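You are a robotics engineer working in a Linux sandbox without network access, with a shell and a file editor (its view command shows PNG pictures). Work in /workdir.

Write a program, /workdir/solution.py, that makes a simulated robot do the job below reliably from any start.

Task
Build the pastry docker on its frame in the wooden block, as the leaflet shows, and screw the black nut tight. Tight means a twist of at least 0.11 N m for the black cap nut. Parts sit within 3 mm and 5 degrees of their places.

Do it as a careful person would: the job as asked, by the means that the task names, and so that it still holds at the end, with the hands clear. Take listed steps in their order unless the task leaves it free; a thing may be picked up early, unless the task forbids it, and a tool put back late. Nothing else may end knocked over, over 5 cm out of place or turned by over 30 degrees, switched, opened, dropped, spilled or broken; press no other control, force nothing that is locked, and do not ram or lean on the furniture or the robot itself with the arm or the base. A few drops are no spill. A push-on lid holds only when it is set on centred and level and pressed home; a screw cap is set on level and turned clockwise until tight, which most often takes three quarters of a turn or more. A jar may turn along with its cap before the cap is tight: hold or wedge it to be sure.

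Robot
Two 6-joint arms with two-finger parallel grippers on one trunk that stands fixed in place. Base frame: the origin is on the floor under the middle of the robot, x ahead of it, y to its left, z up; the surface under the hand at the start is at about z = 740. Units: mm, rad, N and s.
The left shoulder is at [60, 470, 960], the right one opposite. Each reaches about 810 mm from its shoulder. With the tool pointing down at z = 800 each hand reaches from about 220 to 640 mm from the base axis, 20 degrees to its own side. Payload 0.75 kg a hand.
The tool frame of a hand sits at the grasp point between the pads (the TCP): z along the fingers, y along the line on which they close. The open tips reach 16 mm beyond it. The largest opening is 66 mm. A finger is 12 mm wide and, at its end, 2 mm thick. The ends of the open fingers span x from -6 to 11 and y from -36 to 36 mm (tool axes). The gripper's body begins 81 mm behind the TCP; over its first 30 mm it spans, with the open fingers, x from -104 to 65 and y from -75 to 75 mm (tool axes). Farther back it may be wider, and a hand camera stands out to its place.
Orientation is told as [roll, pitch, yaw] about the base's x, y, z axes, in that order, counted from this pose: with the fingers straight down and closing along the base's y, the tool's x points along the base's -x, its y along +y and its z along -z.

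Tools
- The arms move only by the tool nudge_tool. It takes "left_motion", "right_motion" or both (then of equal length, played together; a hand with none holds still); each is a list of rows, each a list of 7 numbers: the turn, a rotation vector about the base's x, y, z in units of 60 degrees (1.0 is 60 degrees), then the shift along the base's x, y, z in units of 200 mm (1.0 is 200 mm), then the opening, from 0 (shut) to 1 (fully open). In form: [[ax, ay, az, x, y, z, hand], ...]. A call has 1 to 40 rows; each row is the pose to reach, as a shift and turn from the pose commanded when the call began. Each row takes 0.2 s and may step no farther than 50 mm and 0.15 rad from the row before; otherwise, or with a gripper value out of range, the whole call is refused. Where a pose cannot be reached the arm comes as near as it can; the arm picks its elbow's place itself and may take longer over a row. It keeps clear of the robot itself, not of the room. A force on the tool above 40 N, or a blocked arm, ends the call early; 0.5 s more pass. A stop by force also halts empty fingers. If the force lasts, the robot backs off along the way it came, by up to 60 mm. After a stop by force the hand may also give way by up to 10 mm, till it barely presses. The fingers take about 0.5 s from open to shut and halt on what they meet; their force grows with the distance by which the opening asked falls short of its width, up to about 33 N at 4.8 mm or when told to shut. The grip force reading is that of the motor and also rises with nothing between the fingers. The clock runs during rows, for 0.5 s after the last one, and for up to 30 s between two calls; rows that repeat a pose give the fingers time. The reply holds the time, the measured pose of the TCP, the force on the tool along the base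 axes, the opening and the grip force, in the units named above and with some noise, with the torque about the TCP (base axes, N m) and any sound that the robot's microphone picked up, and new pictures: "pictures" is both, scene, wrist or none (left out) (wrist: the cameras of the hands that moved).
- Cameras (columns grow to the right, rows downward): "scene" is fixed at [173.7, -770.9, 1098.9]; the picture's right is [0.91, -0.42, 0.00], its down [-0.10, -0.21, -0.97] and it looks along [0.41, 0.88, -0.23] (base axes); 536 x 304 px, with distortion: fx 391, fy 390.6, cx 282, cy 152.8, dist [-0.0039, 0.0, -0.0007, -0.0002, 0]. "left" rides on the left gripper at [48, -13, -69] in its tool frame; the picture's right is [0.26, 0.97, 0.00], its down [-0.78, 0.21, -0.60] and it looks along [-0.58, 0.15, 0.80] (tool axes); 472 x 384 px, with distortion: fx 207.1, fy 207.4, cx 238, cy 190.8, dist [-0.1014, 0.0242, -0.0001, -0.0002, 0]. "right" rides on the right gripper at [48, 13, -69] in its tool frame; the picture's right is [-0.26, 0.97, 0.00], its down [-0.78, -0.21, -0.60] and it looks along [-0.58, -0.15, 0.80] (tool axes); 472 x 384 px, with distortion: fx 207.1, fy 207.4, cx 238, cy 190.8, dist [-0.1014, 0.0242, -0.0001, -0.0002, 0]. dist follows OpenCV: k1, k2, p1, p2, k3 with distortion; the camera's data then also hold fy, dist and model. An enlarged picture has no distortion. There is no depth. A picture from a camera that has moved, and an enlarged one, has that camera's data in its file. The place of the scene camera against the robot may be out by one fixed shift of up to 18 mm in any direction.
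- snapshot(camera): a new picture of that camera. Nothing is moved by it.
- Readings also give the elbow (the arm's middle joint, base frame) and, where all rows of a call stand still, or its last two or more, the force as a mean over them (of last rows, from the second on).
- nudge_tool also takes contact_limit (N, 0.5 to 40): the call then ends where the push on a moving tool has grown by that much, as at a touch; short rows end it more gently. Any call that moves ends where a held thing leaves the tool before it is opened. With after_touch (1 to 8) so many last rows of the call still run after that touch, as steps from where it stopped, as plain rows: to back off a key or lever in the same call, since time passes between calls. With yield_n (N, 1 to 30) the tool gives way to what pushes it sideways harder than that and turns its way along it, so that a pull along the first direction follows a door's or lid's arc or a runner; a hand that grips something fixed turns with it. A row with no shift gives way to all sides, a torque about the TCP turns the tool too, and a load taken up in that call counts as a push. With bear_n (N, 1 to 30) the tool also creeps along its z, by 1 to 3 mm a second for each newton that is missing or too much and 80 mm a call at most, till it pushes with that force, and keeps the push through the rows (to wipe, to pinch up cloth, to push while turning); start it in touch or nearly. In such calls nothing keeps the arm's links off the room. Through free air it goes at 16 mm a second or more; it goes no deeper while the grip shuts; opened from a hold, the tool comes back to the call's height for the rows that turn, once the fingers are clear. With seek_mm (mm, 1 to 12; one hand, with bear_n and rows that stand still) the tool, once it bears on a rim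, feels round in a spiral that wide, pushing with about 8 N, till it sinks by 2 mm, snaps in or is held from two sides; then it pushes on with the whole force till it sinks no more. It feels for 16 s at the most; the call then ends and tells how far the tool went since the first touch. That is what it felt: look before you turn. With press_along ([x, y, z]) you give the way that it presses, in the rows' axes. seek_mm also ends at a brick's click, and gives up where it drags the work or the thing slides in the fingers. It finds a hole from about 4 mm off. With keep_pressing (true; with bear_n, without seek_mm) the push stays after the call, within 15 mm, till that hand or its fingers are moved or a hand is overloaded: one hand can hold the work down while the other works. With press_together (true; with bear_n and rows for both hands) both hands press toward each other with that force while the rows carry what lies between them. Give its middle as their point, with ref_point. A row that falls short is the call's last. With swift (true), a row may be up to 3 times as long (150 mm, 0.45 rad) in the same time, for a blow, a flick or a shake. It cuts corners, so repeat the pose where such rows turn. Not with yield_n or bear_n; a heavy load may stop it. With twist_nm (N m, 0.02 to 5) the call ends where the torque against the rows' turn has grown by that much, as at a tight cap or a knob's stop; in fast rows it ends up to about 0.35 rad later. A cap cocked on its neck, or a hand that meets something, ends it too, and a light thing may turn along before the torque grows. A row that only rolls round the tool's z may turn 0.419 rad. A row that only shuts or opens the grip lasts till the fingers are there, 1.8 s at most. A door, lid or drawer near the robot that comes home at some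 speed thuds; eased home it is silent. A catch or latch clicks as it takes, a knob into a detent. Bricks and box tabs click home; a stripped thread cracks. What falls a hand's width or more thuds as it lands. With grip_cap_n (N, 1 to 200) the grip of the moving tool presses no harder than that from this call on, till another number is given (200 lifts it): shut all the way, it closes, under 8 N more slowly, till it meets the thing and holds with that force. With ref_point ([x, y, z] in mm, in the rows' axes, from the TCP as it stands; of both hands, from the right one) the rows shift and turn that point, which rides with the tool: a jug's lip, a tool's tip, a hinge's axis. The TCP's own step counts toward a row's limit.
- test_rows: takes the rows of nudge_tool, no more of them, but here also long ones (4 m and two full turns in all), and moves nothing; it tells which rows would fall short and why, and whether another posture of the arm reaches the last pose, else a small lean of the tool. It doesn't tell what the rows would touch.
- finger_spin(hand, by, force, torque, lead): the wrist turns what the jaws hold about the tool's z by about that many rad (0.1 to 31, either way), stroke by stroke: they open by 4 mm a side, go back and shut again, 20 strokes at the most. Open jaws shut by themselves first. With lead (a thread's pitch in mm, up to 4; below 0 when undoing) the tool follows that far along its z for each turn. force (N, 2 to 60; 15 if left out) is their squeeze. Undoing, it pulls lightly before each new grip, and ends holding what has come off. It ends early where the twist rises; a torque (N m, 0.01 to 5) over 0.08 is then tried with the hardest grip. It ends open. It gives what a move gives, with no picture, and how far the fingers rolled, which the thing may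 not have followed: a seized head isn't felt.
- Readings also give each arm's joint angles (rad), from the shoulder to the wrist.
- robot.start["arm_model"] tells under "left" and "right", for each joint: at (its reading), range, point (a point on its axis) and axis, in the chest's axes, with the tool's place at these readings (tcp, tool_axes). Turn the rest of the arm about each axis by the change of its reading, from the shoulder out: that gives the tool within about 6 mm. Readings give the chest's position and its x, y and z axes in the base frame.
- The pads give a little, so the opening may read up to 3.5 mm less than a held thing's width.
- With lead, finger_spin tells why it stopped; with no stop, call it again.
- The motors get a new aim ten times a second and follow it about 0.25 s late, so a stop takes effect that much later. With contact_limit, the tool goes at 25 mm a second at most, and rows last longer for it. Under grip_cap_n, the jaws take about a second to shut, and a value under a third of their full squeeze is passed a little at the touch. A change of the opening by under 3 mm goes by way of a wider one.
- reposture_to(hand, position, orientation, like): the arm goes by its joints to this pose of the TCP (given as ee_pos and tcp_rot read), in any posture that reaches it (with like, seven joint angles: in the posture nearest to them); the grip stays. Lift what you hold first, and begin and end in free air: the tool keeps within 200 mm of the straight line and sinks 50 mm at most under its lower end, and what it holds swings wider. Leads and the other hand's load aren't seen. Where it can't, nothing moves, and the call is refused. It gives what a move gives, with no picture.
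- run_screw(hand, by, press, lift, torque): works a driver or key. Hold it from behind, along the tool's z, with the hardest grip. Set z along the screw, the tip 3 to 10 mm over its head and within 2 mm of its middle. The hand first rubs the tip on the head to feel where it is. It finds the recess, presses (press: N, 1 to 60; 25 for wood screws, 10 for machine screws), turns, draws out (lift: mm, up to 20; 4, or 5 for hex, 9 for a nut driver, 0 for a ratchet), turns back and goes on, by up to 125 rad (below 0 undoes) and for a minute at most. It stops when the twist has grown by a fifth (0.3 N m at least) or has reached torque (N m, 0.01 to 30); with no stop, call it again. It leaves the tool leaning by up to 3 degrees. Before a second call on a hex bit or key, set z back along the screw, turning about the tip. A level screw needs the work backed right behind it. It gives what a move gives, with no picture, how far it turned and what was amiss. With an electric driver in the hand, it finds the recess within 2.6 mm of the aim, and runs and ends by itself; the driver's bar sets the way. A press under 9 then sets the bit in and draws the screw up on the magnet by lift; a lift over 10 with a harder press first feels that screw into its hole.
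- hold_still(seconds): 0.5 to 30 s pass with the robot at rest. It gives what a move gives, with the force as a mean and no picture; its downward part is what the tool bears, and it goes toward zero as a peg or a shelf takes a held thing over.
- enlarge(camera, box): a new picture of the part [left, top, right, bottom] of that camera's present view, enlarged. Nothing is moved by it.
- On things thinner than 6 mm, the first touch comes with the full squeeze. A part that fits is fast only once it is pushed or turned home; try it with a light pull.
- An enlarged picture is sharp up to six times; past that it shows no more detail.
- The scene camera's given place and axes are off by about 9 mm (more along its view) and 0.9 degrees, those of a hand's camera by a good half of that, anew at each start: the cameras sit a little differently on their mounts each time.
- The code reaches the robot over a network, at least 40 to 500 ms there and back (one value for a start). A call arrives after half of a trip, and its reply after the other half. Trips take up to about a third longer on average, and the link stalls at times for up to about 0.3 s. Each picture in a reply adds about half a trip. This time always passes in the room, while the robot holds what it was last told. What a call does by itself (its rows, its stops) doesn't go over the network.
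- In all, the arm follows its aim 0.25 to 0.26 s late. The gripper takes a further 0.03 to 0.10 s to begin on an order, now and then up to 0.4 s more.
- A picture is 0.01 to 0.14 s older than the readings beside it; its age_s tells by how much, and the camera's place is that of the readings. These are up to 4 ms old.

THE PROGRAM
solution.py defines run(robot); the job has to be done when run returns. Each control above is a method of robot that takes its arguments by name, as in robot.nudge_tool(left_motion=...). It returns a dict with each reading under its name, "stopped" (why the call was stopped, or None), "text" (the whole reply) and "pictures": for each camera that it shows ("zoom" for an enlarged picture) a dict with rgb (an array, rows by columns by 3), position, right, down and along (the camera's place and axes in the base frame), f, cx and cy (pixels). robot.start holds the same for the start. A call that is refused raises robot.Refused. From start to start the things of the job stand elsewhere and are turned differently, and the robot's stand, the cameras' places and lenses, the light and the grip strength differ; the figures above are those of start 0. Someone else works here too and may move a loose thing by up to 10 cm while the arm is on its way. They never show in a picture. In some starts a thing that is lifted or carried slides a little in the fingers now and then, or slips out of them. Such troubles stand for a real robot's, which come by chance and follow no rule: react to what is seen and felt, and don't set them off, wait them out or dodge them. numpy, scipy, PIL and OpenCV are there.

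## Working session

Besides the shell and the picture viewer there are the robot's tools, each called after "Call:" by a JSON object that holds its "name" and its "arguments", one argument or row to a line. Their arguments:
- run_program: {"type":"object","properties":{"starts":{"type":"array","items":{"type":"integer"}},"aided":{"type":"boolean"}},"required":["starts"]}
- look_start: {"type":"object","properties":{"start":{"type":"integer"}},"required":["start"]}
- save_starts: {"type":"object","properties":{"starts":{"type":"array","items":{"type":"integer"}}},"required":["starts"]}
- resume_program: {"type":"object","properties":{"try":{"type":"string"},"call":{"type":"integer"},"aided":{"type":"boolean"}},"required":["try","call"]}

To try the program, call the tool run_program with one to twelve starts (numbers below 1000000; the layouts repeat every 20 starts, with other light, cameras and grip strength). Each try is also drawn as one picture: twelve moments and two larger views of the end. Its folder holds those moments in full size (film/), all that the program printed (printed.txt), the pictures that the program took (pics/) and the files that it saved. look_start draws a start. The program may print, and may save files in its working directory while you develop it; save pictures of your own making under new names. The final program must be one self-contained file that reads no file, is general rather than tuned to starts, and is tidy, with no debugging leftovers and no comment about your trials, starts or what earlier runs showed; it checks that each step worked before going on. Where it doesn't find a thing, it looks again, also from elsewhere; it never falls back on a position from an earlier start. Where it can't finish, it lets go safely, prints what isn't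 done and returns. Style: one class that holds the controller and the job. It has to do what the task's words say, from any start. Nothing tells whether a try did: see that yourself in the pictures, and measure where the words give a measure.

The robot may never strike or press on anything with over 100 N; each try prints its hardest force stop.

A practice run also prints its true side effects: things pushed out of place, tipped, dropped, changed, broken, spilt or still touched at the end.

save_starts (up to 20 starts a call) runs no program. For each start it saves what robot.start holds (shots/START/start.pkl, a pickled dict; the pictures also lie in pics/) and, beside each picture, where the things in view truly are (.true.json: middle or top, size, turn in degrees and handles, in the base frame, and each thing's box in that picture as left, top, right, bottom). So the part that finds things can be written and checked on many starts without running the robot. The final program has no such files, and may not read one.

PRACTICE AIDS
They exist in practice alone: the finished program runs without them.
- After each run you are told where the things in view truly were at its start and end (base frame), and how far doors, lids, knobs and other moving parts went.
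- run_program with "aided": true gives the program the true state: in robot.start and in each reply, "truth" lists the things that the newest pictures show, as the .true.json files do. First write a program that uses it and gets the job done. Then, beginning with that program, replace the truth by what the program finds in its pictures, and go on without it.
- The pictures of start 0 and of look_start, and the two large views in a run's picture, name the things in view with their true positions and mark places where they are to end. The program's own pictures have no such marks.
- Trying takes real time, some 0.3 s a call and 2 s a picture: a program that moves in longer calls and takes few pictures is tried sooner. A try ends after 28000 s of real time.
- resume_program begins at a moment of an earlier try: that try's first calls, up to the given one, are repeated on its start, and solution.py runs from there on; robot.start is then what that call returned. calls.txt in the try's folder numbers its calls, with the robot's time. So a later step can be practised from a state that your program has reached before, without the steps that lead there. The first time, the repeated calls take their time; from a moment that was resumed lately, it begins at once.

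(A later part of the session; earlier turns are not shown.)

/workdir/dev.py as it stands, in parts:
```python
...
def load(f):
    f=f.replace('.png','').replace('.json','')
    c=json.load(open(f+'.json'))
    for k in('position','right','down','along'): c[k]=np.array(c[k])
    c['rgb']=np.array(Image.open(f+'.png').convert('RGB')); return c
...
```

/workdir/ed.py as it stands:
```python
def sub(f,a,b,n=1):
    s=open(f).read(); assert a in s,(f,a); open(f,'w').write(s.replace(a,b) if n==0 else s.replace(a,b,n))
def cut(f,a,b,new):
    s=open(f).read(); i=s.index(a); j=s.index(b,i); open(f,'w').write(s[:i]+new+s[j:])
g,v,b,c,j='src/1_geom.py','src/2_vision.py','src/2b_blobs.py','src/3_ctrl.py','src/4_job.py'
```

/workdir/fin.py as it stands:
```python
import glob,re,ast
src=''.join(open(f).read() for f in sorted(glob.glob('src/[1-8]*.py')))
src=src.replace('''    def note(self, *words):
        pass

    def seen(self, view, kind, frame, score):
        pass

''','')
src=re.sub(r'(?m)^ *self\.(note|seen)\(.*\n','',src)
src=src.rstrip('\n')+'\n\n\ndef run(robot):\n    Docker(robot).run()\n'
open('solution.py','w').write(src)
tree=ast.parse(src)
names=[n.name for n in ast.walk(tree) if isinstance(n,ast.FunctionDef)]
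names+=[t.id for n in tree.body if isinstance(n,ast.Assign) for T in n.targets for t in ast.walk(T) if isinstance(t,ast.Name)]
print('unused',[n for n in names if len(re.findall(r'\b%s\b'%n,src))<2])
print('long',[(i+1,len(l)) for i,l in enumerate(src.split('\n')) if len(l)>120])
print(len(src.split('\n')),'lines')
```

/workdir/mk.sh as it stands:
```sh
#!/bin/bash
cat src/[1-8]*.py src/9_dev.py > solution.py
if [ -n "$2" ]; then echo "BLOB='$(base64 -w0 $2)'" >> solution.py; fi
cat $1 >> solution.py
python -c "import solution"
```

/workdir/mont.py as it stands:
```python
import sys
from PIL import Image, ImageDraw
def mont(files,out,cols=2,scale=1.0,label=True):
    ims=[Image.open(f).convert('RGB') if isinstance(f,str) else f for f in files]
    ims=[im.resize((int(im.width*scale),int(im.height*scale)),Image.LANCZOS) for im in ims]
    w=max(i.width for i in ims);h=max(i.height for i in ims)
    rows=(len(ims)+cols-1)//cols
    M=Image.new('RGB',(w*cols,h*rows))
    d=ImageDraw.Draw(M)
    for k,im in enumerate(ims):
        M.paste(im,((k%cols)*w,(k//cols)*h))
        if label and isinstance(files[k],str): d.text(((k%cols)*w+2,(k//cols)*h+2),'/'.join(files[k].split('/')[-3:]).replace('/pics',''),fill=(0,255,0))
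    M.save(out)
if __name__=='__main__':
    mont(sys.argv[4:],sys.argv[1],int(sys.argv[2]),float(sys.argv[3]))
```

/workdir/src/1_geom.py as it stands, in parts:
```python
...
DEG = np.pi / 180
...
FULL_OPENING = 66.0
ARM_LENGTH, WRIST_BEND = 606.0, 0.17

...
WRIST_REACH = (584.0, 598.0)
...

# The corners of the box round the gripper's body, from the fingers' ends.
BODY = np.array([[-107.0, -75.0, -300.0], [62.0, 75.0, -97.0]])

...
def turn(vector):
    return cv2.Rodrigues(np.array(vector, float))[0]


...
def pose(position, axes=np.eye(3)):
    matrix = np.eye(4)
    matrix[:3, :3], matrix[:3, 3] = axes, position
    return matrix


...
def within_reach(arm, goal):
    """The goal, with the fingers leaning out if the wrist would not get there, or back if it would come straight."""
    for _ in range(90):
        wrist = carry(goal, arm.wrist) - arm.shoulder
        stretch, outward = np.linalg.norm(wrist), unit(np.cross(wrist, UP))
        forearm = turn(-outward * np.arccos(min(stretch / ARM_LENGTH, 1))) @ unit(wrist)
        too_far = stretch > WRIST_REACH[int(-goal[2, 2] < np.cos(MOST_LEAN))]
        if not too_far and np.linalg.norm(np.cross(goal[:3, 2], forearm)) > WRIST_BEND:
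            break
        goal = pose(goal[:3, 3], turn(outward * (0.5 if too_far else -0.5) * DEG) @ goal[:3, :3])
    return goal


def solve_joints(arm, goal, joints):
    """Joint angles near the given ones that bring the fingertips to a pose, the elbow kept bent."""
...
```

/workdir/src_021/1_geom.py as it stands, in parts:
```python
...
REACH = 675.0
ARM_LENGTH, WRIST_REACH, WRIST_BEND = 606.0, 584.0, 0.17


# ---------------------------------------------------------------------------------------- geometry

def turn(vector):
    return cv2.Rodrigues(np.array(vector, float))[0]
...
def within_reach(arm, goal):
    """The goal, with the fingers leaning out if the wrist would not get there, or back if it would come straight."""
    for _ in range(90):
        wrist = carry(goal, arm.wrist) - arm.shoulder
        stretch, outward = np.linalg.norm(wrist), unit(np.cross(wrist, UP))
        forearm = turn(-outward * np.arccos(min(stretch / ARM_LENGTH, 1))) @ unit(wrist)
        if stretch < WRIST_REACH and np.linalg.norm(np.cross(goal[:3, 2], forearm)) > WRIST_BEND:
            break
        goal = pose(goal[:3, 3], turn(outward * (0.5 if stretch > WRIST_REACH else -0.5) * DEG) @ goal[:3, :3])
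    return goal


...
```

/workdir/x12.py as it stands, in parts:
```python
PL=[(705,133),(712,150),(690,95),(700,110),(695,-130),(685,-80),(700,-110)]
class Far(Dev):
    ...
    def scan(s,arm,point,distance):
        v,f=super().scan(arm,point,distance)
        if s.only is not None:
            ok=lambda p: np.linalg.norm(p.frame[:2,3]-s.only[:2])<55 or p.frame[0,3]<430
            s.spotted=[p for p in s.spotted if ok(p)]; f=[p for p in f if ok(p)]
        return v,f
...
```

```bash
cd /workdir && python - <<'E'
from ed import *
cut(g,'''        too_far = stretch >''','''    return goal


def solve''','''        if stretch < WRIST_REACH and np.linalg.norm(np.cross(goal[:3, 2], forearm)) > WRIST_BEND:
            break
        goal = pose(goal[:3, 3], turn(outward * (0.5 if stretch > WRIST_REACH else -0.5) * DEG) @ goal[:3, :3])
''')
cut(g,'''ARM_LENGTH, WRIST_BEND = 606.0, 0.17''','''
# The corners of the box''','''ARM_LENGTH, WRIST_REACH, WRIST_BEND = 606.0, 584.0, 0.17

# The fingers' usual lean, how far from the shoulder they work with it, and how far when leaning right out.
LEAN = 24 * DEG
REACH, FAR_REACH = 675.0, 735.0
''')
sub('x12.py',"PL=[(705,133),(712,150),(690,95),(700,110),(695,-130),(685,-80),(700,-110)]","PL=[(705,133),(708,150),(680,105),(700,-150),(690,-130),(672,-95),(690,125)]")
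sub('x12.py',"p.frame[0,3]<430","p.frame[0,3]<480")
E
sed -n 36,56p src/1_geom.py; ./mk.sh x12.py
```

```text
STROKE = 50 * DEG
STROKE_LEAN = 31 * DEG
TIGHT, AIMED_TWIST = 0.11, 0.23

# Weights of red, green and blue that make a part brighter than whatever lies behind it.
TINT = {"wheel": (-0.75, 0.0, 1.0), "spacer": (0.7, -1.0, 0.0), "nut": (-0.6, -0.6, 0.3),
        "collar": (-0.9, 0.0, 1.0), "tip": (-0.9, 0.0, 1.0), "fingers": (-0.5, -0.3, 0.0)}

# The arms: the joints that move, how far friction holds each behind its aim, and where the fingers end.
JOINTS = [0, 1, 3, 4, 5, 6]
FRICTION = np.array([0.0046, 0.0135, 0.007, 0.0025, 0.003, 0.005])
FINGERTIPS = np.array([3.4, 0.0, 16.0])
FULL_OPENING = 66.0
ARM_LENGTH, WRIST_REACH, WRIST_BEND = 606.0, 584.0, 0.17

# The fingers' usual lean, how far from the shoulder they work with it, and how far when leaning right out.
LEAN = 24 * DEG
REACH, FAR_REACH = 675.0, 735.0

# The corners of the box round the gripper's body, from the fingers' ends.
BODY = np.array([[-107.0, -75.0, -300.0], [62.0, 75.0, -97.0]])
```

Call:
{"name": "run_program", "arguments": {
  "starts": [0,3,4,8,10],
  "aided": true
}}

```text
start 0: the program ran to its end; ended at 608 s after 271 calls; force stops 0; side effects: none; picture: runs/026_start0/film.png
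truly, at the start (base frame, mm): spiked wheel middle [507.0, 216.0, 754.0], turned -91.0 degrees; red spacer middle [632.0, -216.0, 754.0], turned -93.0 degrees; spiked wheel middle [517.0, -220.0, 754.0], turned -81.0 degrees; red spacer middle [620.0, 209.0, 754.0], turned -91.0 degrees; spiked wheel middle [617.0, 296.0, 754.0], turned -71.0 degrees; red spacer middle [507.0, -308.0, 754.0], turned -93.0 degrees; spiked wheel middle [618.0, -305.0, 754.0], turned -86.0 degrees; black cap nut middle [512.0, 304.0, 757.0], turned -91.0 degrees; docker frame middle [536.0, -13.0, 817.0], turned -90.0 degrees; wooden assembly block middle [536.0, 0.0, 783.0], turned -90.0 degrees; yellow cutting board middle [566.0, 255.0, 744.0], turned -91.0 degrees; yellow cutting board middle [570.0, -263.0, 744.0], turned -93.0 degrees
truly, at the end (base frame, mm): red spacer middle [632.0, -217.0, 754.0], turned -93.0 degrees; spiked wheel middle [537.0, 66.0, 789.0], turned -120.0 degrees; red spacer middle [537.0, 66.0, 799.0], turned -129.0 degrees; spiked wheel middle [617.0, 296.0, 754.0], turned -71.0 degrees; red spacer middle [507.0, -308.0, 754.0], turned -93.0 degrees; spiked wheel middle [617.0, -306.0, 754.0], turned -86.0 degrees; black cap nut middle [367.0, 8.0, 748.0], turned -159.0 degrees; yellow cutting board middle [566.0, 255.0, 744.0], turned -91.0 degrees; yellow cutting board middle [569.0, -263.0, 744.0], turned -93.0 degrees; docker frame middle [537.0, -13.0, 817.0], turned -91.0 degrees
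The docker is built and its nut is tight.

start 3: the program ran to its end; ended at 511 s after 258 calls; force stops 0; side effects: none; picture: runs/026_start3/film.png
truly, at the start (base frame, mm): spiked wheel middle [508.0, 210.0, 754.0], turned -90.0 degrees; red spacer middle [648.0, -198.0, 754.0], turned -99.0 degrees; spiked wheel middle [533.0, -190.0, 754.0], turned -87.0 degrees; red spacer middle [621.0, 205.0, 754.0], turned -90.0 degrees; spiked wheel middle [616.0, 292.0, 754.0], turned -70.0 degrees; red spacer middle [515.0, -277.0, 754.0], turned -99.0 degrees; spiked wheel middle [625.0, -286.0, 754.0], turned -92.0 degrees; black cap nut middle [511.0, 298.0, 757.0], turned -90.0 degrees; docker frame middle [536.0, -13.0, 817.0], turned -90.0 degrees; wooden assembly block middle [536.0, 0.0, 783.0], turned -90.0 degrees; yellow cutting board middle [581.0, -238.0, 744.0], turned -99.0 degrees; yellow cutting board middle [566.0, 250.0, 744.0], turned -90.0 degrees
truly, at the end (base frame, mm): spiked wheel middle [536.0, 66.0, 789.0], turned -120.0 degrees; red spacer middle [648.0, -198.0, 754.0], turned -99.0 degrees; spiked wheel middle [533.0, -190.0, 754.0], turned -87.0 degrees; red spacer middle [536.0, 66.0, 799.0], turned -151.0 degrees; spiked wheel middle [616.0, 292.0, 754.0], turned -70.0 degrees; red spacer middle [515.0, -277.0, 754.0], turned -99.0 degrees; spiked wheel middle [625.0, -286.0, 754.0], turned -92.0 degrees; black cap nut middle [372.0, 0.0, 748.0], turned -133.0 degrees; yellow cutting board middle [566.0, 250.0, 744.0], turned -90.0 degrees; yellow cutting board middle [581.0, -238.0, 744.0], turned -99.0 degrees; docker frame middle [536.0, -13.0, 817.0], turned -90.0 degrees; wooden assembly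 block middle [536.0, 0.0, 783.0], turned -90.0 degrees
The docker is built and its nut is tight.

start 4: the program ran to its end; ended at 481 s after 227 calls; force stops 0; side effects: none; picture: runs/026_start4/film.png
truly, at the start (base frame, mm): spiked wheel middle [507.0, 217.0, 754.0], turned -94.0 degrees; red spacer middle [627.0, -182.0, 754.0], turned -90.0 degrees; spiked wheel middle [512.0, -193.0, 754.0], turned -78.0 degrees; red spacer middle [619.0, 205.0, 754.0], turned -94.0 degrees; spiked wheel middle [620.0, 292.0, 754.0], turned -74.0 degrees; red spacer middle [507.0, -281.0, 754.0], turned -90.0 degrees; spiked wheel middle [617.0, -272.0, 754.0], turned -83.0 degrees; black cap nut middle [515.0, 305.0, 757.0], turned -94.0 degrees; docker frame middle [536.0, -13.0, 817.0], turned -90.0 degrees; wooden assembly block middle [536.0, 0.0, 783.0], turned -90.0 degrees; yellow cutting board middle [567.0, 253.0, 744.0], turned -94.0 degrees
truly, at the end (base frame, mm): red spacer middle [627.0, -182.0, 754.0], turned -90.0 degrees; spiked wheel middle [512.0, -193.0, 754.0], turned -78.0 degrees; red spacer middle [619.0, 205.0, 754.0], turned -94.0 degrees; spiked wheel middle [620.0, 292.0, 754.0], turned -74.0 degrees; red spacer middle [507.0, -281.0, 754.0], turned -90.0 degrees; spiked wheel middle [689.0, -98.0, 745.0], turned -66.0 degrees; black cap nut middle [515.0, 305.0, 757.0], turned -94.0 degrees; yellow cutting board middle [567.0, -232.0, 744.0], turned -90.0 degrees; yellow cutting board middle [567.0, 253.0, 744.0], turned -94.0 degrees; docker frame middle [536.0, -13.0, 817.0], turned -90.0 degrees; wooden assembly block middle [536.0, 0.0, 783.0], turned -90.0 degrees
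Not done: no wheel was found within reach. Still to fit: wheel, spacer, wheel, spacer, wheel, spacer, wheel, nut.

start 8: the program ran to its end; ended at 877 s after 414 calls; force stops 0; side effects: none; picture: runs/026_start8/film.png
truly, at the start (base frame, mm): spiked wheel middle [508.0, 210.0, 754.0], turned -90.0 degrees; red spacer middle [653.0, -212.0, 754.0], turned -104.0 degrees; spiked wheel middle [539.0, -194.0, 754.0], turned -92.0 degrees; red spacer middle [621.0, 205.0, 754.0], turned -90.0 degrees; spiked wheel middle [616.0, 292.0, 754.0], turned -70.0 degrees; red spacer middle [513.0, -279.0, 754.0], turned -104.0 degrees; spiked wheel middle [622.0, -297.0, 754.0], turned -97.0 degrees; black cap nut middle [511.0, 298.0, 757.0], turned -90.0 degrees; docker frame middle [536.0, -13.0, 817.0], turned -90.0 degrees; yellow cutting board middle [583.0, -246.0, 744.0], turned -104.0 degrees; wooden assembly block middle [536.0, 0.0, 783.0], turned -90.0 degrees
truly, at the end (base frame, mm): spiked wheel middle [508.0, 210.0, 754.0], turned -90.0 degrees; red spacer middle [653.0, -212.0, 754.0], turned -104.0 degrees; spiked wheel middle [708.0, -94.0, 745.0], turned -172.0 degrees; red spacer middle [621.0, 205.0, 754.0], turned -90.0 degrees; spiked wheel middle [616.0, 292.0, 754.0], turned -70.0 degrees; red spacer middle [513.0, -279.0, 754.0], turned -104.0 degrees; spiked wheel middle [622.0, -297.0, 754.0], turned -97.0 degrees; black cap nut middle [511.0, 298.0, 757.0], turned -90.0 degrees; yellow cutting board middle [566.0, 250.0, 744.0], turned -90.0 degrees; yellow cutting board middle [583.0, -246.0, 744.0], turned -104.0 degrees; docker frame middle [536.0, -13.0, 817.0], turned -90.0 degrees; wooden assembly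 block middle [536.0, 0.0, 783.0], turned -90.0 degrees
Not done: no wheel was found within reach. Still to fit: wheel, spacer, wheel, spacer, wheel, spacer, wheel, nut.

start 10: the program ran to its end; ended at 773 s after 340 calls; force stops 0; side effects: none; picture: runs/026_start10/film.png
truly, at the start (base frame, mm): spiked wheel middle [507.0, 209.0, 754.0], turned -97.0 degrees; red spacer middle [632.0, -197.0, 754.0], turned -92.0 degrees; spiked wheel middle [517.0, -202.0, 754.0], turned -80.0 degrees; red spacer middle [618.0, 191.0, 754.0], turned -97.0 degrees; spiked wheel middle [623.0, 278.0, 754.0], turned -77.0 degrees; red spacer middle [508.0, -290.0, 754.0], turned -92.0 degrees; spiked wheel middle [618.0, -286.0, 754.0], turned -85.0 degrees; black cap nut middle [520.0, 296.0, 757.0], turned -97.0 degrees; docker frame middle [536.0, -13.0, 817.0], turned -90.0 degrees; wooden assembly block middle [536.0, 0.0, 783.0], turned -90.0 degrees; yellow cutting board middle [570.0, -244.0, 744.0], turned -92.0 degrees
truly, at the end (base frame, mm): red spacer middle [632.0, -194.0, 754.0], turned -94.0 degrees; spiked wheel middle [537.0, 65.0, 789.0], turned -91.0 degrees; red spacer middle [618.0, 191.0, 754.0], turned -97.0 degrees; spiked wheel middle [623.0, 278.0, 754.0], turned -77.0 degrees; red spacer middle [672.0, -93.0, 745.0], turned -83.0 degrees; spiked wheel middle [616.0, -283.0, 754.0], turned -87.0 degrees; yellow cutting board middle [569.0, 242.0, 744.0], turned -97.0 degrees; yellow cutting board middle [569.0, -240.0, 744.0], turned -94.0 degrees; docker frame middle [536.0, -14.0, 817.0], turned -90.0 degrees; wooden assembly block middle [536.0, 0.0, 783.0], turned -90.0 degrees
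Not done: a spacer could not be picked up. Still to fit: spacer, wheel, spacer, wheel, spacer, wheel, nut.
```

```bash
cd /workdir && for n in 0 3 4 8 10; do echo "== $n: $(grep 'FAR\|GOT\|HARNESS\|THREADED' runs/026_start$n/log.txt | sed 's/ [0-9]*s\]/]/; s/740\.//' | tr '\n' ' ')"; done; for n in 4 8; do echo == $n; sed -n '/FAR/,$p' runs/026_start$n/log.txt | grep "settle\|nudge\|held\|TRUE" | cut -c1-130 | awk 'NR%2==0' | head -10; done; echo == 10;  sed -n '/FAR spacer/,$p' runs/026_start10/log.txt | grep "settle\|nudge\|held\|TRUE" | cut -c1-130 | awk 'NR%2==0' | head -10
```

```text
== 0: [60] FAR wheel [ 700. -150.  ] [151] GOT wheel [162] THREADED True [179] FAR spacer [708. 150. ] [207] GOT spacer [218] THREADED True [238] FAR nut [705. 133. ] [266] GOT nut 
== 3: [59] FAR wheel [705. 133. ] [134] GOT wheel [146] THREADED True [166] FAR spacer [680. 105. ] [194] GOT spacer [207] THREADED True [224] FAR nut [705. 133. ] [252] GOT nut 
== 4: [61] FAR wheel [672. -95. ] 
== 8: [60] FAR wheel [672. -95. ] 
== 10: [60] FAR wheel [ 700. -150.  ] [107] GOT wheel [120] THREADED True [138] FAR spacer [672. -95. ] 
== 4
[86 173s]    TRUE spiked wheel [672.0, -101.0, 745.0] tilt 0 yaw -58.0
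[88 178s] settle [-3.02 -0.23 -7.34] [-9.94 18.51  0.73]
[90 181s] settle [-1.39 -0.94 -7.38] [-9.55 18.   -0.06]
[98 197s]    TRUE spiked wheel [673.0, -101.0, 745.0] tilt 0 yaw -57.0
[100 202s] settle [ -6.18  -1.44 -17.02] [-14.25  29.56   0.73]
[102 207s] settle [ -5.78  -1.61 -17.09] [-14.37  29.73   0.38]
[110 222s]    TRUE spiked wheel [676.0, -100.0, 745.0] tilt 0 yaw -58.0
[112 227s] settle [-2.28  0.95 -7.67] [-10.48  19.46   0.25]
[114 231s] settle [-3.14 -0.09 -8.16] [-10.35  19.71   0.07]
[122 246s]    TRUE spiked wheel [677.0, -100.0, 745.0] tilt 0 yaw -59.0
== 8
[85 179s]    TRUE spiked wheel [679.0, -101.0, 745.0] tilt 0 yaw -148.0
[87 184s] settle [-3.22 -1.22 -8.62] [-10.52  19.71   0.19]
[89 188s] settle [-2.66 -1.16 -8.54] [-10.61  19.51   0.2 ]
[97 202s]    TRUE spiked wheel [679.0, -101.0, 745.0] tilt 0 yaw -148.0
[99 207s] settle [-1.44 -2.19 -7.92] [-12.24  17.65  -0.13]
[101 211s] settle [-1.87 -2.3  -8.1 ] [-12.54  18.1   -0.42]
[109 227s]    TRUE spiked wheel [680.0, -101.0, 745.0] tilt 0 yaw -148.0
[111 233s] settle [ -7.03  -0.62 -18.22] [-15.02  30.57   0.76]
[113 238s] settle [ -6.9   -0.58 -18.3 ] [-14.93  30.7    0.98]
[121 252s]    TRUE spiked wheel [685.0, -100.0, 745.0] tilt 0 yaw -151.0
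== 10
[161 370s]    TRUE red spacer [662.0, -94.0, 745.0] tilt 0 yaw -84.0
[165 383s] settle [-2.95  0.2  -5.49] [-10.25  19.96   0.12]
[167 387s] settle [-2.99  0.09 -5.45] [-10.33  20.2    0.26]
[173 396s]    TRUE red spacer [662.0, -94.0, 745.0] tilt 0 yaw -84.0
[177 407s]    TRUE red spacer [662.0, -94.0, 745.0] tilt 0 yaw -84.0
[179 413s] settle [ -4.28   0.13 -11.16] [-14.79  31.28   0.5 ]
[181 418s] settle [ -4.57  -0.   -11.14] [-14.85  31.24   0.28]
[187 425s]    TRUE red spacer [664.0, -93.0, 745.0] tilt 0 yaw -84.0
[191 438s] settle [-3.2  -0.08 -5.81] [-10.52  20.37  -0.05]
[193 442s] settle [-2.12  0.04 -5.69] [-10.53  20.54   0.41]
```

```bash
cd /workdir && python fin.py && python -c "import solution" && cp solution.py final_027.py
```

```text
unused ['__init__']
long []
1214 lines
```

Call:
{"name": "run_program", "arguments": {
  "starts": [52,53,54,55,56,57,58,59,60,61,62,68]
}}

```text
start 52: the program ran to its end; ended at 1027 s after 546 calls; force stops 0; side effects: none; picture: runs/027_start52/film.png
truly, at the start (base frame, mm): spiked wheel middle [508.0, 210.0, 754.0], turned -90.0 degrees; red spacer middle [625.0, -179.0, 754.0], turned -88.0 degrees; spiked wheel middle [510.0, -193.0, 754.0], turned -76.0 degrees; red spacer middle [621.0, 205.0, 754.0], turned -90.0 degrees; spiked wheel middle [616.0, 292.0, 754.0], turned -70.0 degrees; red spacer middle [509.0, -281.0, 754.0], turned -88.0 degrees; spiked wheel middle [618.0, -269.0, 754.0], turned -81.0 degrees; black cap nut middle [511.0, 298.0, 757.0], turned -90.0 degrees; yellow cutting board middle [566.0, 250.0, 744.0], turned -90.0 degrees; docker frame middle [536.0, -13.0, 817.0], turned -90.0 degrees; wooden assembly block middle [536.0, 0.0, 783.0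], turned -90.0 degrees; yellow cutting board middle [567.0, -231.0, 744.0], turned -88.0 degrees
truly, at the end (base frame, mm): spiked wheel middle [552.0, 60.0, 829.0], turned -94.0 degrees; spiked wheel middle [552.0, 60.0, 849.0], turned -33.0 degrees; black cap nut middle [552.0, 60.0, 864.0], turned -100.0 degrees; yellow cutting board middle [566.0, 250.0, 744.0], turned -90.0 degrees; yellow cutting board middle [567.0, -230.0, 744.0], turned -88.0 degrees; docker frame middle [543.0, -18.0, 817.0], turned -96.0 degrees
The nut bears a twist of 0.21 N m.
The docker is built and its nut is tight.

start 53: the program ran to its end; ended at 877 s after 441 calls; force stops 0; side effects: none; picture: runs/027_start53/film.png
truly, at the start (base frame, mm): spiked wheel middle [508.0, 210.0, 754.0], turned -90.0 degrees; red spacer middle [626.0, -200.0, 754.0], turned -90.0 degrees; spiked wheel middle [511.0, -210.0, 754.0], turned -78.0 degrees; red spacer middle [621.0, 205.0, 754.0], turned -90.0 degrees; spiked wheel middle [616.0, 292.0, 754.0], turned -70.0 degrees; red spacer middle [506.0, -298.0, 754.0], turned -90.0 degrees; spiked wheel middle [616.0, -290.0, 754.0], turned -83.0 degrees; black cap nut middle [511.0, 298.0, 757.0], turned -90.0 degrees; yellow cutting board middle [566.0, 250.0, 744.0], turned -90.0 degrees; docker frame middle [536.0, -13.0, 817.0], turned -90.0 degrees; wooden assembly block middle [536.0, 0.0, 783.0], turned -90.0 degrees; yellow cutting board middle [566.0, -250.0, 744.0], turned -90.0 degrees
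truly, at the end (base frame, mm): spiked wheel middle [538.0, 64.0, 789.0], turned -120.0 degrees; red spacer middle [539.0, 64.0, 839.0], turned -51.0 degrees; spiked wheel middle [539.0, 64.0, 829.0], turned -63.0 degrees; spiked wheel middle [539.0, 64.0, 809.0], turned -122.0 degrees; red spacer middle [539.0, 64.0, 819.0], turned -51.0 degrees; spiked wheel middle [539.0, 64.0, 849.0], turned -33.0 degrees; black cap nut middle [540.0, 64.0, 864.0], turned -97.0 degrees; yellow cutting board middle [566.0, 250.0, 744.0], turned -90.0 degrees; yellow cutting board middle [566.0, -250.0, 744.0], turned -90.0 degrees; docker frame middle [535.0, -15.0, 817.0], turned -93.0 degrees; wooden assembly block middle [535.0, -2.0, 783.0], turned -93.0 degrees
The nut bears a twist of 0.24 N m.
The docker is built and its nut is tight.

start 54: the program ran to its end; ended at 793 s after 423 calls; force stops 0; side effects: none; picture: runs/027_start54/film.png
truly, at the start (base frame, mm): spiked wheel middle [508.0, 210.0, 754.0], turned -90.0 degrees; red spacer middle [626.0, -200.0, 754.0], turned -90.0 degrees; spiked wheel middle [511.0, -210.0, 754.0], turned -78.0 degrees; red spacer middle [621.0, 205.0, 754.0], turned -90.0 degrees; spiked wheel middle [616.0, 292.0, 754.0], turned -70.0 degrees; red spacer middle [506.0, -298.0, 754.0], turned -90.0 degrees; spiked wheel middle [616.0, -290.0, 754.0], turned -83.0 degrees; black cap nut middle [511.0, 298.0, 757.0], turned -90.0 degrees; docker frame middle [536.0, -13.0, 817.0], turned -90.0 degrees; wooden assembly block middle [536.0, 0.0, 783.0], turned -90.0 degrees; yellow cutting board middle [566.0, -250.0, 744.0], turned -90.0 degrees; yellow cutting board middle [566.0, 250.0, 744.0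], turned -90.0 degrees
truly, at the end (base frame, mm): spiked wheel middle [536.0, 64.0, 809.0], turned -120.0 degrees; red spacer middle [536.0, 64.0, 839.0], turned -48.0 degrees; spiked wheel middle [536.0, 65.0, 789.0], turned -60.0 degrees; red spacer middle [537.0, 64.0, 799.0], turned -124.0 degrees; spiked wheel middle [693.0, 94.0, 745.0], turned -126.0 degrees; red spacer middle [536.0, 64.0, 819.0], turned -41.0 degrees; spiked wheel middle [537.0, 64.0, 829.0], turned -30.0 degrees; yellow cutting board middle [567.0, -251.0, 744.0], turned -90.0 degrees; yellow cutting board middle [566.0, 249.0, 744.0], turned -90.0 degrees; docker frame middle [536.0, -14.0, 817.0], turned -90.0 degrees; wooden assembly block middle [536.0, 0.0, 783.0], turned -90.0 degrees
Not done: no wheel was found within reach. Still to fit: wheel, nut.

start 55: the program ran to its end; ended at 953 s after 422 calls; force stops 0; side effects: none; picture: runs/027_start55/film.png
truly, at the start (base frame, mm): spiked wheel middle [510.0, 215.0, 754.0], turned -96.0 degrees; red spacer middle [626.0, -200.0, 754.0], turned -90.0 degrees; spiked wheel middle [511.0, -210.0, 754.0], turned -78.0 degrees; red spacer middle [622.0, 198.0, 754.0], turned -96.0 degrees; spiked wheel middle [625.0, 285.0, 754.0], turned -76.0 degrees; red spacer middle [506.0, -298.0, 754.0], turned -90.0 degrees; spiked wheel middle [616.0, -290.0, 754.0], turned -83.0 degrees; black cap nut middle [521.0, 302.0, 757.0], turned -96.0 degrees; docker frame middle [536.0, -13.0, 817.0], turned -90.0 degrees; wooden assembly block middle [536.0, 0.0, 783.0], turned -90.0 degrees; yellow cutting board middle [571.0, 249.0, 744.0], turned -96.0 degrees; yellow cutting board middle [566.0,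 -250.0, 744.0], turned -90.0 degrees
truly, at the end (base frame, mm): spiked wheel middle [537.0, 65.0, 829.0], turned -60.0 degrees; spiked wheel middle [537.0, 65.0, 849.0], turned -30.0 degrees; black cap nut middle [537.0, 65.0, 864.0], turned -100.0 degrees; yellow cutting board middle [566.0, -250.0, 744.0], turned -90.0 degrees; yellow cutting board middle [569.0, 246.0, 744.0], turned -95.0 degrees; docker frame middle [536.0, -13.0, 817.0], turned -91.0 degrees; wooden assembly block middle [536.0, 0.0, 783.0], turned -90.0 degrees
The nut bears a twist of 0.21 N m.
The docker is built and its nut is tight.

start 56: the program ran to its end; ended at 793 s after 432 calls; force stops 0; side effects: none; picture: runs/027_start56/film.png
truly, at the start (base frame, mm): spiked wheel middle [508.0, 210.0, 754.0], turned -90.0 degrees; red spacer middle [635.0, -203.0, 754.0], turned -94.0 degrees; spiked wheel middle [520.0, -205.0, 754.0], turned -82.0 degrees; red spacer middle [621.0, 205.0, 754.0], turned -90.0 degrees; spiked wheel middle [616.0, 292.0, 754.0], turned -70.0 degrees; red spacer middle [509.0, -292.0, 754.0], turned -94.0 degrees; spiked wheel middle [619.0, -292.0, 754.0], turned -87.0 degrees; black cap nut middle [511.0, 298.0, 757.0], turned -90.0 degrees; docker frame middle [536.0, -13.0, 817.0], turned -90.0 degrees; wooden assembly block middle [536.0, 0.0, 783.0], turned -90.0 degrees; yellow cutting board middle [572.0, -248.0, 744.0], turned -94.0 degrees; yellow cutting board middle [566.0, 250.0, 744.0], turned -90.0 degrees
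truly, at the end (base frame, mm): spiked wheel middle [537.0, 65.0, 789.0], turned -120.0 degrees; red spacer middle [537.0, 65.0, 839.0], turned -56.0 degrees; spiked wheel middle [537.0, 65.0, 829.0], turned -61.0 degrees; red spacer middle [537.0, 65.0, 799.0], turned -133.0 degrees; spiked wheel middle [537.0, 65.0, 809.0], turned -121.0 degrees; red spacer middle [537.0, 65.0, 819.0], turned -61.0 degrees; spiked wheel middle [538.0, 65.0, 849.0], turned -31.0 degrees; black cap nut middle [538.0, 65.0, 864.0], turned -97.0 degrees; yellow cutting board middle [572.0, -250.0, 744.0], turned -94.0 degrees; yellow cutting board middle [564.0, 247.0, 744.0], turned -90.0 degrees; docker frame middle [536.0, -13.0, 817.0], turned -91.0 degrees; wooden assembly block middle [536.0, 0.0, 783.0], turned -90.0 degrees
The nut bears a twist of 0.24 N m.
The docker is built and its nut is tight.

start 57: the program ran to its end; ended at 921 s after 411 calls; force stops 0; side effects: none; picture: runs/027_start57/film.png
truly, at the start (base frame, mm): spiked wheel middle [508.0, 210.0, 754.0], turned -90.0 degrees; red spacer middle [629.0, -202.0, 754.0], turned -88.0 degrees; spiked wheel middle [515.0, -216.0, 754.0], turned -76.0 degrees; red spacer middle [621.0, 205.0, 754.0], turned -90.0 degrees; spiked wheel middle [616.0, 292.0, 754.0], turned -70.0 degrees; red spacer middle [513.0, -304.0, 754.0], turned -88.0 degrees; spiked wheel middle [622.0, -293.0, 754.0], turned -81.0 degrees; black cap nut middle [511.0, 298.0, 757.0], turned -90.0 degrees; yellow cutting board middle [566.0, 250.0, 744.0], turned -90.0 degrees; docker frame middle [536.0, -13.0, 817.0], turned -90.0 degrees; wooden assembly block middle [536.0, 0.0, 783.0], turned -90.0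 degrees; yellow cutting board middle [571.0, -254.0, 744.0], turned -88.0 degrees
truly, at the end (base frame, mm): spiked wheel middle [538.0, 63.0, 789.0], turned -121.0 degrees; spiked wheel middle [538.0, 63.0, 829.0], turned -63.0 degrees; red spacer middle [538.0, 63.0, 799.0], turned -127.0 degrees; spiked wheel middle [538.0, 63.0, 809.0], turned -122.0 degrees; red spacer middle [538.0, 63.0, 819.0], turned -57.0 degrees; spiked wheel middle [539.0, 63.0, 849.0], turned -33.0 degrees; black cap nut middle [539.0, 63.0, 864.0], turned -98.0 degrees; yellow cutting board middle [566.0, 250.0, 744.0], turned -90.0 degrees; yellow cutting board middle [571.0, -254.0, 744.0], turned -88.0 degrees; docker frame middle [535.0, -15.0, 817.0], turned -92.0 degrees; wooden assembly block middle [535.0, -2.0, 783.0], turned -92.0 degrees
The nut bears a twist of 0.29 N m.
The docker is built and its nut is tight.

start 58: the program ran to its end; ended at 1042 s after 519 calls; force stops 0; side effects: none; picture: runs/027_start58/film.png
truly, at the start (base frame, mm): spiked wheel middle [508.0, 210.0, 754.0], turned -94.0 degrees; red spacer middle [625.0, -179.0, 754.0], turned -86.0 degrees; spiked wheel middle [511.0, -196.0, 754.0], turned -74.0 degrees; red spacer middle [620.0, 197.0, 754.0], turned -94.0 degrees; spiked wheel middle [621.0, 284.0, 754.0], turned -74.0 degrees; red spacer middle [511.0, -285.0, 754.0], turned -86.0 degrees; spiked wheel middle [621.0, -270.0, 754.0], turned -79.0 degrees; black cap nut middle [516.0, 297.0, 757.0], turned -94.0 degrees; docker frame middle [536.0, -13.0, 817.0], turned -90.0 degrees; wooden assembly block middle [536.0, 0.0, 783.0], turned -90.0 degrees; yellow cutting board middle [568.0, 246.0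, 744.0], turned -94.0 degrees
truly, at the end (base frame, mm): spiked wheel middle [540.0, 63.0, 809.0], turned -121.0 degrees; spiked wheel middle [540.0, 63.0, 829.0], turned -92.0 degrees; red spacer middle [540.0, 64.0, 799.0], turned -130.0 degrees; spiked wheel middle [540.0, 64.0, 789.0], turned -121.0 degrees; spiked wheel middle [540.0, 64.0, 849.0], turned -32.0 degrees; black cap nut middle [540.0, 64.0, 864.0], turned -99.0 degrees; yellow cutting board middle [567.0, 244.0, 744.0], turned -94.0 degrees; yellow cutting board middle [568.0, -233.0, 744.0], turned -86.0 degrees; docker frame middle [537.0, -15.0, 817.0], turned -92.0 degrees
The nut bears a twist of 0.21 N m.
The docker is built and its nut is tight.

start 59: the program ran to its end; ended at 781 s after 433 calls; force stops 0; side effects: none; picture: runs/027_start59/film.png
truly, at the start (base frame, mm): spiked wheel middle [508.0, 202.0, 754.0], turned -91.0 degrees; red spacer middle [626.0, -200.0, 754.0], turned -90.0 degrees; spiked wheel middle [511.0, -210.0, 754.0], turned -78.0 degrees; red spacer middle [621.0, 196.0, 754.0], turned -91.0 degrees; spiked wheel middle [617.0, 283.0, 754.0], turned -71.0 degrees; red spacer middle [506.0, -298.0, 754.0], turned -90.0 degrees; spiked wheel middle [616.0, -290.0, 754.0], turned -83.0 degrees; black cap nut middle [512.0, 290.0, 757.0], turned -91.0 degrees; docker frame middle [536.0, -13.0, 817.0], turned -90.0 degrees; wooden assembly block middle [536.0, 0.0, 783.0], turned -90.0 degrees; yellow cutting board middle [567.0, 241.0, 744.0], turned -91.0 degrees; yellow cutting board middle [566.0, -250.0, 744.0], turned -90.0 degrees
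truly, at the end (base frame, mm): spiked wheel middle [541.0, 61.0, 789.0], turned -125.0 degrees; red spacer middle [542.0, 61.0, 839.0], turned -74.0 degrees; spiked wheel middle [542.0, 61.0, 829.0], turned -91.0 degrees; red spacer middle [541.0, 61.0, 799.0], turned -131.0 degrees; spiked wheel middle [541.0, 61.0, 809.0], turned -126.0 degrees; red spacer middle [542.0, 61.0, 819.0], turned -61.0 degrees; spiked wheel middle [542.0, 62.0, 849.0], turned -31.0 degrees; black cap nut middle [542.0, 61.0, 864.0], turned -97.0 degrees; yellow cutting board middle [565.0, -247.0, 744.0], turned -90.0 degrees; yellow cutting board middle [567.0, 242.0, 744.0], turned -90.0 degrees; docker frame middle [538.0, -17.0, 817.0], turned -93.0 degrees; wooden assembly block middle [538.0, -4.0, 783.0], turned -92.0 degrees
The nut bears a twist of 0.24 N m.
The docker is built and its nut is tight.

start 60: the program ran to its end; ended at 863 s after 423 calls; force stops 0; side effects: none; picture: runs/027_start60/film.png
truly, at the start (base frame, mm): spiked wheel middle [507.0, 217.0, 754.0], turned -91.0 degrees; red spacer middle [632.0, -215.0, 754.0], turned -93.0 degrees; spiked wheel middle [517.0, -220.0, 754.0], turned -81.0 degrees; red spacer middle [620.0, 209.0, 754.0], turned -91.0 degrees; spiked wheel middle [617.0, 297.0, 754.0], turned -71.0 degrees; red spacer middle [508.0, -308.0, 754.0], turned -93.0 degrees; spiked wheel middle [618.0, -305.0, 754.0], turned -86.0 degrees; black cap nut middle [512.0, 305.0, 757.0], turned -91.0 degrees; docker frame middle [536.0, -13.0, 817.0], turned -90.0 degrees; yellow cutting board middle [570.0, -262.0, 744.0], turned -93.0 degrees; wooden assembly block middle [536.0, 0.0, 783.0], turned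 -90.0 degrees; yellow cutting board middle [566.0, 256.0, 744.0], turned -91.0 degrees
truly, at the end (base frame, mm): spiked wheel middle [537.0, 63.0, 789.0], turned -123.0 degrees; spiked wheel middle [538.0, 63.0, 829.0], turned -122.0 degrees; red spacer middle [538.0, 63.0, 799.0], turned -129.0 degrees; spiked wheel middle [538.0, 63.0, 809.0], turned -122.0 degrees; red spacer middle [538.0, 63.0, 819.0], turned -62.0 degrees; spiked wheel middle [538.0, 63.0, 849.0], turned -33.0 degrees; black cap nut middle [538.0, 63.0, 864.0], turned -99.0 degrees; yellow cutting board middle [566.0, 256.0, 744.0], turned -91.0 degrees; yellow cutting board middle [570.0, -262.0, 744.0], turned -93.0 degrees; docker frame middle [534.0, -15.0, 817.0], turned -93.0 degrees
The nut bears a twist of 0.23 N m.
The docker is built and its nut is tight.

start 61: the program ran to its end; ended at 793 s after 419 calls; force stops 0; side effects: none; picture: runs/027_start61/film.png
truly, at the start (base frame, mm): spiked wheel middle [508.0, 210.0, 754.0], turned -90.0 degrees; red spacer middle [644.0, -209.0, 754.0], turned -101.0 degrees; spiked wheel middle [529.0, -197.0, 754.0], turned -89.0 degrees; red spacer middle [621.0, 205.0, 754.0], turned -90.0 degrees; spiked wheel middle [616.0, 292.0, 754.0], turned -70.0 degrees; red spacer middle [508.0, -283.0, 754.0], turned -101.0 degrees; spiked wheel middle [617.0, -296.0, 754.0], turned -94.0 degrees; black cap nut middle [511.0, 298.0, 757.0], turned -90.0 degrees; docker frame middle [536.0, -13.0, 817.0], turned -90.0 degrees; wooden assembly block middle [536.0, 0.0, 783.0], turned -90.0 degrees; yellow cutting board middle [566.0, 250.0, 744.0], turned -90.0 degrees
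truly, at the end (base frame, mm): spiked wheel middle [537.0, 64.0, 789.0], turned -118.0 degrees; spiked wheel middle [538.0, 64.0, 829.0], turned -121.0 degrees; spiked wheel middle [538.0, 64.0, 809.0], turned -117.0 degrees; spiked wheel middle [538.0, 64.0, 849.0], turned -60.0 degrees; black cap nut middle [538.0, 64.0, 864.0], turned -97.0 degrees; yellow cutting board middle [566.0, 250.0, 744.0], turned -90.0 degrees; yellow cutting board middle [576.0, -247.0, 744.0], turned -101.0 degrees; docker frame middle [536.0, -15.0, 817.0], turned -91.0 degrees
The nut bears a twist of 0.23 N m.
The docker is built and its nut is tight.

start 62: the program ran to its end; ended at 861 s after 443 calls; force stops 0; side effects: none; picture: runs/027_start62/film.png
truly, at the start (base frame, mm): spiked wheel middle [513.0, 200.0, 754.0], turned -91.0 degrees; red spacer middle [626.0, -200.0, 754.0], turned -90.0 degrees; spiked wheel middle [511.0, -210.0, 754.0], turned -78.0 degrees; red spacer middle [626.0, 192.0, 754.0], turned -91.0 degrees; spiked wheel middle [623.0, 280.0, 754.0], turned -71.0 degrees; red spacer middle [506.0, -298.0, 754.0], turned -90.0 degrees; spiked wheel middle [616.0, -290.0, 754.0], turned -83.0 degrees; black cap nut middle [518.0, 288.0, 757.0], turned -91.0 degrees; docker frame middle [536.0, -13.0, 817.0], turned -90.0 degrees; wooden assembly block middle [536.0, 0.0, 783.0], turned -90.0 degrees; yellow cutting board middle [566.0, -250.0, 744.0], turned -90.0 degrees
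truly, at the end (base frame, mm): spiked wheel middle [543.0, 60.0, 789.0], turned -124.0 degrees; red spacer middle [543.0, 60.0, 839.0], turned -64.0 degrees; spiked wheel middle [543.0, 60.0, 829.0], turned -124.0 degrees; red spacer middle [543.0, 60.0, 799.0], turned -131.0 degrees; spiked wheel middle [543.0, 60.0, 809.0], turned -124.0 degrees; red spacer middle [543.0, 60.0, 819.0], turned -56.0 degrees; spiked wheel middle [543.0, 60.0, 849.0], turned -34.0 degrees; black cap nut middle [543.0, 61.0, 864.0], turned -98.0 degrees; yellow cutting board middle [566.0, -250.0, 744.0], turned -90.0 degrees; yellow cutting board middle [572.0, 239.0, 744.0], turned -91.0 degrees; docker frame middle [538.0, -18.0, 817.0], turned -94.0 degrees; wooden assembly block middle [538.0, -5.0, 783.0], turned -94.0 degrees
The nut bears a twist of 0.24 N m.
The docker is built and its nut is tight.

start 68: the program ran to its end; ended at 796 s after 422 calls; force stops 0; side effects: none; picture: runs/027_start68/film.png
truly, at the start (base frame, mm): spiked wheel middle [508.0, 210.0, 754.0], turned -90.0 degrees; red spacer middle [653.0, -212.0, 754.0], turned -104.0 degrees; spiked wheel middle [539.0, -195.0, 754.0], turned -92.0 degrees; red spacer middle [621.0, 205.0, 754.0], turned -90.0 degrees; spiked wheel middle [616.0, 292.0, 754.0], turned -70.0 degrees; red spacer middle [513.0, -279.0, 754.0], turned -104.0 degrees; spiked wheel middle [622.0, -297.0, 754.0], turned -97.0 degrees; black cap nut middle [511.0, 298.0, 757.0], turned -90.0 degrees; docker frame middle [536.0, -13.0, 817.0], turned -90.0 degrees; wooden assembly block middle [536.0, 0.0, 783.0], turned -90.0 degrees; yellow cutting board middle [566.0, 250.0, 744.0], turned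 -90.0 degrees; yellow cutting board middle [583.0, -246.0, 744.0], turned -104.0 degrees
truly, at the end (base frame, mm): spiked wheel middle [538.0, 61.0, 789.0], turned -121.0 degrees; red spacer middle [539.0, 62.0, 839.0], turned -80.0 degrees; spiked wheel middle [539.0, 62.0, 829.0], turned -122.0 degrees; red spacer middle [538.0, 62.0, 799.0], turned -127.0 degrees; spiked wheel middle [539.0, 62.0, 809.0], turned -121.0 degrees; red spacer middle [539.0, 62.0, 819.0], turned -76.0 degrees; spiked wheel middle [540.0, 62.0, 849.0], turned -62.0 degrees; black cap nut middle [540.0, 61.0, 864.0], turned -97.0 degrees; yellow cutting board middle [566.0, 248.0, 744.0], turned -90.0 degrees; yellow cutting board middle [582.0, -243.0, 744.0], turned -102.0 degrees; docker frame middle [536.0, -17.0, 817.0], turned -92.0 degrees; wooden assembly block middle [536.0, -4.0, 783.0], turned -91.0 degrees
The nut bears a twist of 0.24 N m.
The docker is built and its nut is tight.
```

```bash
cd /workdir && for d in runs/027_start*; do echo -n "${d:9}: $(grep repos $d/calls.txt | awk '$1>2{printf "%s ", $1}'); "; done; echo; n=$(grep repos runs/027_start54/calls.txt | awk '$1>2{print $1}' | head -1); awk -v n=$n '$1>n-12 && $1<n+14{printf "%s:%s:%s ", $1,$2,substr($4,1,4)}' runs/027_start54/calls.txt; ls runs/027_start54/pics/*.png | wc -l; ls runs/027_start54/pics/*.png | xargs -n1 basename | cut -c1-6 | tr '\n' ' '
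```

```text
start52: 173 508 527 534 ; start53: 62 78 428 ; start54: 194 324 326 328 330 340 ; start55: 409 ; start56: 101 221 419 ; start57: 401 ; start58: 509 ; start59: 413 ; start60: 409 ; start61: 405 ; start62: 431 ; start68: 409 ; 
183:312.6:nudg 184:312.6:snap 185:313.0:enla 186:318.2:nudg 187:319.6:nudg 188:319.7:enla 189:321.7:nudg 190:322.9:nudg 191:324.0:nudg 192:324.1:enla 193:328.6:nudg 194:329.4:repo 195:330.7:nudg 196:331.9:nudg 197:335.4:nudg 198:335.4:enla 199:338.7:nudg 200:338.7:enla 201:342.6:nudg 202:342.6:enla 203:347.2:nudg 204:347.2:snap 205:351.2:nudg 206:354.6:nudg 207:354.7:snap 161
000_le 000_ri 000_sc 005_zo 007_ri 008_zo 011_zo 013_zo 016_zo 018_zo 021_zo 024_ri 028_zo 030_le 031_zo 034_zo 036_zo 039_zo 040_zo 044_le 045_zo 048_zo 050_zo 053_zo 055_zo 058_zo 060_le 063_le 065_zo 066_zo 070_ri 071_zo 075_zo 080_zo 089_le 090_zo 094_zo 098_zo 101_zo 102_zo 111_zo 116_zo 118_le 119_zo 120_zo 124_zo 128_zo 131_zo 132_zo 137_zo 142_zo 144_le 145_zo 149_zo 153_zo 156_zo 157_zo 163_zo 168_zo 171_ri 172_zo 174_zo 177_zo 181_zo 190_le 191_zo 192_zo 195_zo 201_zo 204_zo 205_zo 210_zo 214_zo 217_le 218_zo 221_zo 225_zo 232_zo 234_zo 236_zo 239_le 242_ri 243_zo 246_zo 252_zo 260_le 261_zo 264_zo 269_zo 271_zo 272_zo 278_zo 282_zo 285_ri 286_zo 287_zo 291_zo 295_zo 303_le 304_zo 305_zo 308_zo 312_zo 314_zo 315_zo 320_zo 325_zo 328_ri 331_le 332_zo 336_zo 344_le 346_le 347_zo 351_zo 359_le 361_le 362_zo 366_zo 378_le 380_le 381_zo 386_zo 390_le 392_le 394_le 396_le 398_le 400_le 403_le 405_le 407_le 410_ri 412_ri 414_ri 416_ri 418_ri 421_ri 423_ri 425_ri 427_ri 429_ri 432_le 434_le 436_le 439_le 441_le 443_le 445_le 447_le 449_le 451_le 454_ri 457_ri 459_ri 461_ri 463_ri 465_ri 467_ri 469_ri 471_ri 
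```

```bash
cd /workdir/runs/027_start54/pics; python /workdir/mont.py /workdir/v/m.png 4 0.62 221_zoom.png 225_zoom.png 232_zoom.png 239_left.png 346_left.png 347_zoom.png 351_zoom.png 386_zoom.png; python - <<'E'
import json,numpy as np
for n in ('225_zoom','232_zoom','351_zoom','366_zoom','386_zoom'):
    j=json.load(open(n+'.json')); print(n,np.round(j['position']),np.round(j['along'],2))
E
awk '$1>=280 && $1<345{printf "%s:%s:%s ", $1,$2,substr($4,1,4)}' ../calls.txt
```

```text
225_zoom [545. 298. 836.] [ 0.85  0.   -0.53]
232_zoom [495. 129. 957.] [ 0.53 -0.68 -0.5 ]
351_zoom [602. 120. 776.] [ 0.97 -0.17 -0.16]
366_zoom [646. 178. 778.] [ 0.49 -0.87 -0.01]
386_zoom [673. 186. 797.] [ 0.16 -0.98 -0.11]
280:484.8:enla 281:486.6:nudg 282:487.7:nudg 283:489.3:nudg 284:489.4:enla 285:495.2:nudg 286:500.7:nudg 287:500.8:snap 288:506.6:nudg 289:512.1:nudg 290:512.2:snap 291:512.9:enla 292:518.7:nudg 293:520.8:nudg 294:520.9:enla 295:523.9:nudg 296:526.0:nudg 297:528.0:nudg 298:530.1:nudg 299:531.0:nudg 300:532.5:nudg 301:536.6:nudg 302:536.7:snap 303:540.7:nudg 304:540.8:snap 305:541.3:enla 306:546.9:nudg 307:548.8:nudg 308:548.9:enla 309:552.3:nudg 310:554.4:nudg 311:556.5:nudg 312:558.7:nudg 313:559.6:nudg 314:561.0:nudg 315:564.5:nudg 316:564.5:snap 317:568.5:nudg 318:568.5:snap 319:569.1:enla 320:574.8:nudg 321:577.1:nudg 322:577.2:enla 323:580.6:nudg 324:581.4:repo 325:582.9:nudg 326:583.7:repo 327:585.2:nudg 328:586.0:repo 329:587.6:nudg 330:588.6:repo 331:589.5:nudg 332:591.2:nudg 333:594.7:nudg 334:594.7:snap 335:598.4:nudg 336:598.5:snap 337:598.9:enla 338:605.8:nudg 339:608.0:nudg 340:608.7:repo 341:608.8:enla 342:610.5:nudg 343:611.9:nudg 344:617.4:nudg 
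```

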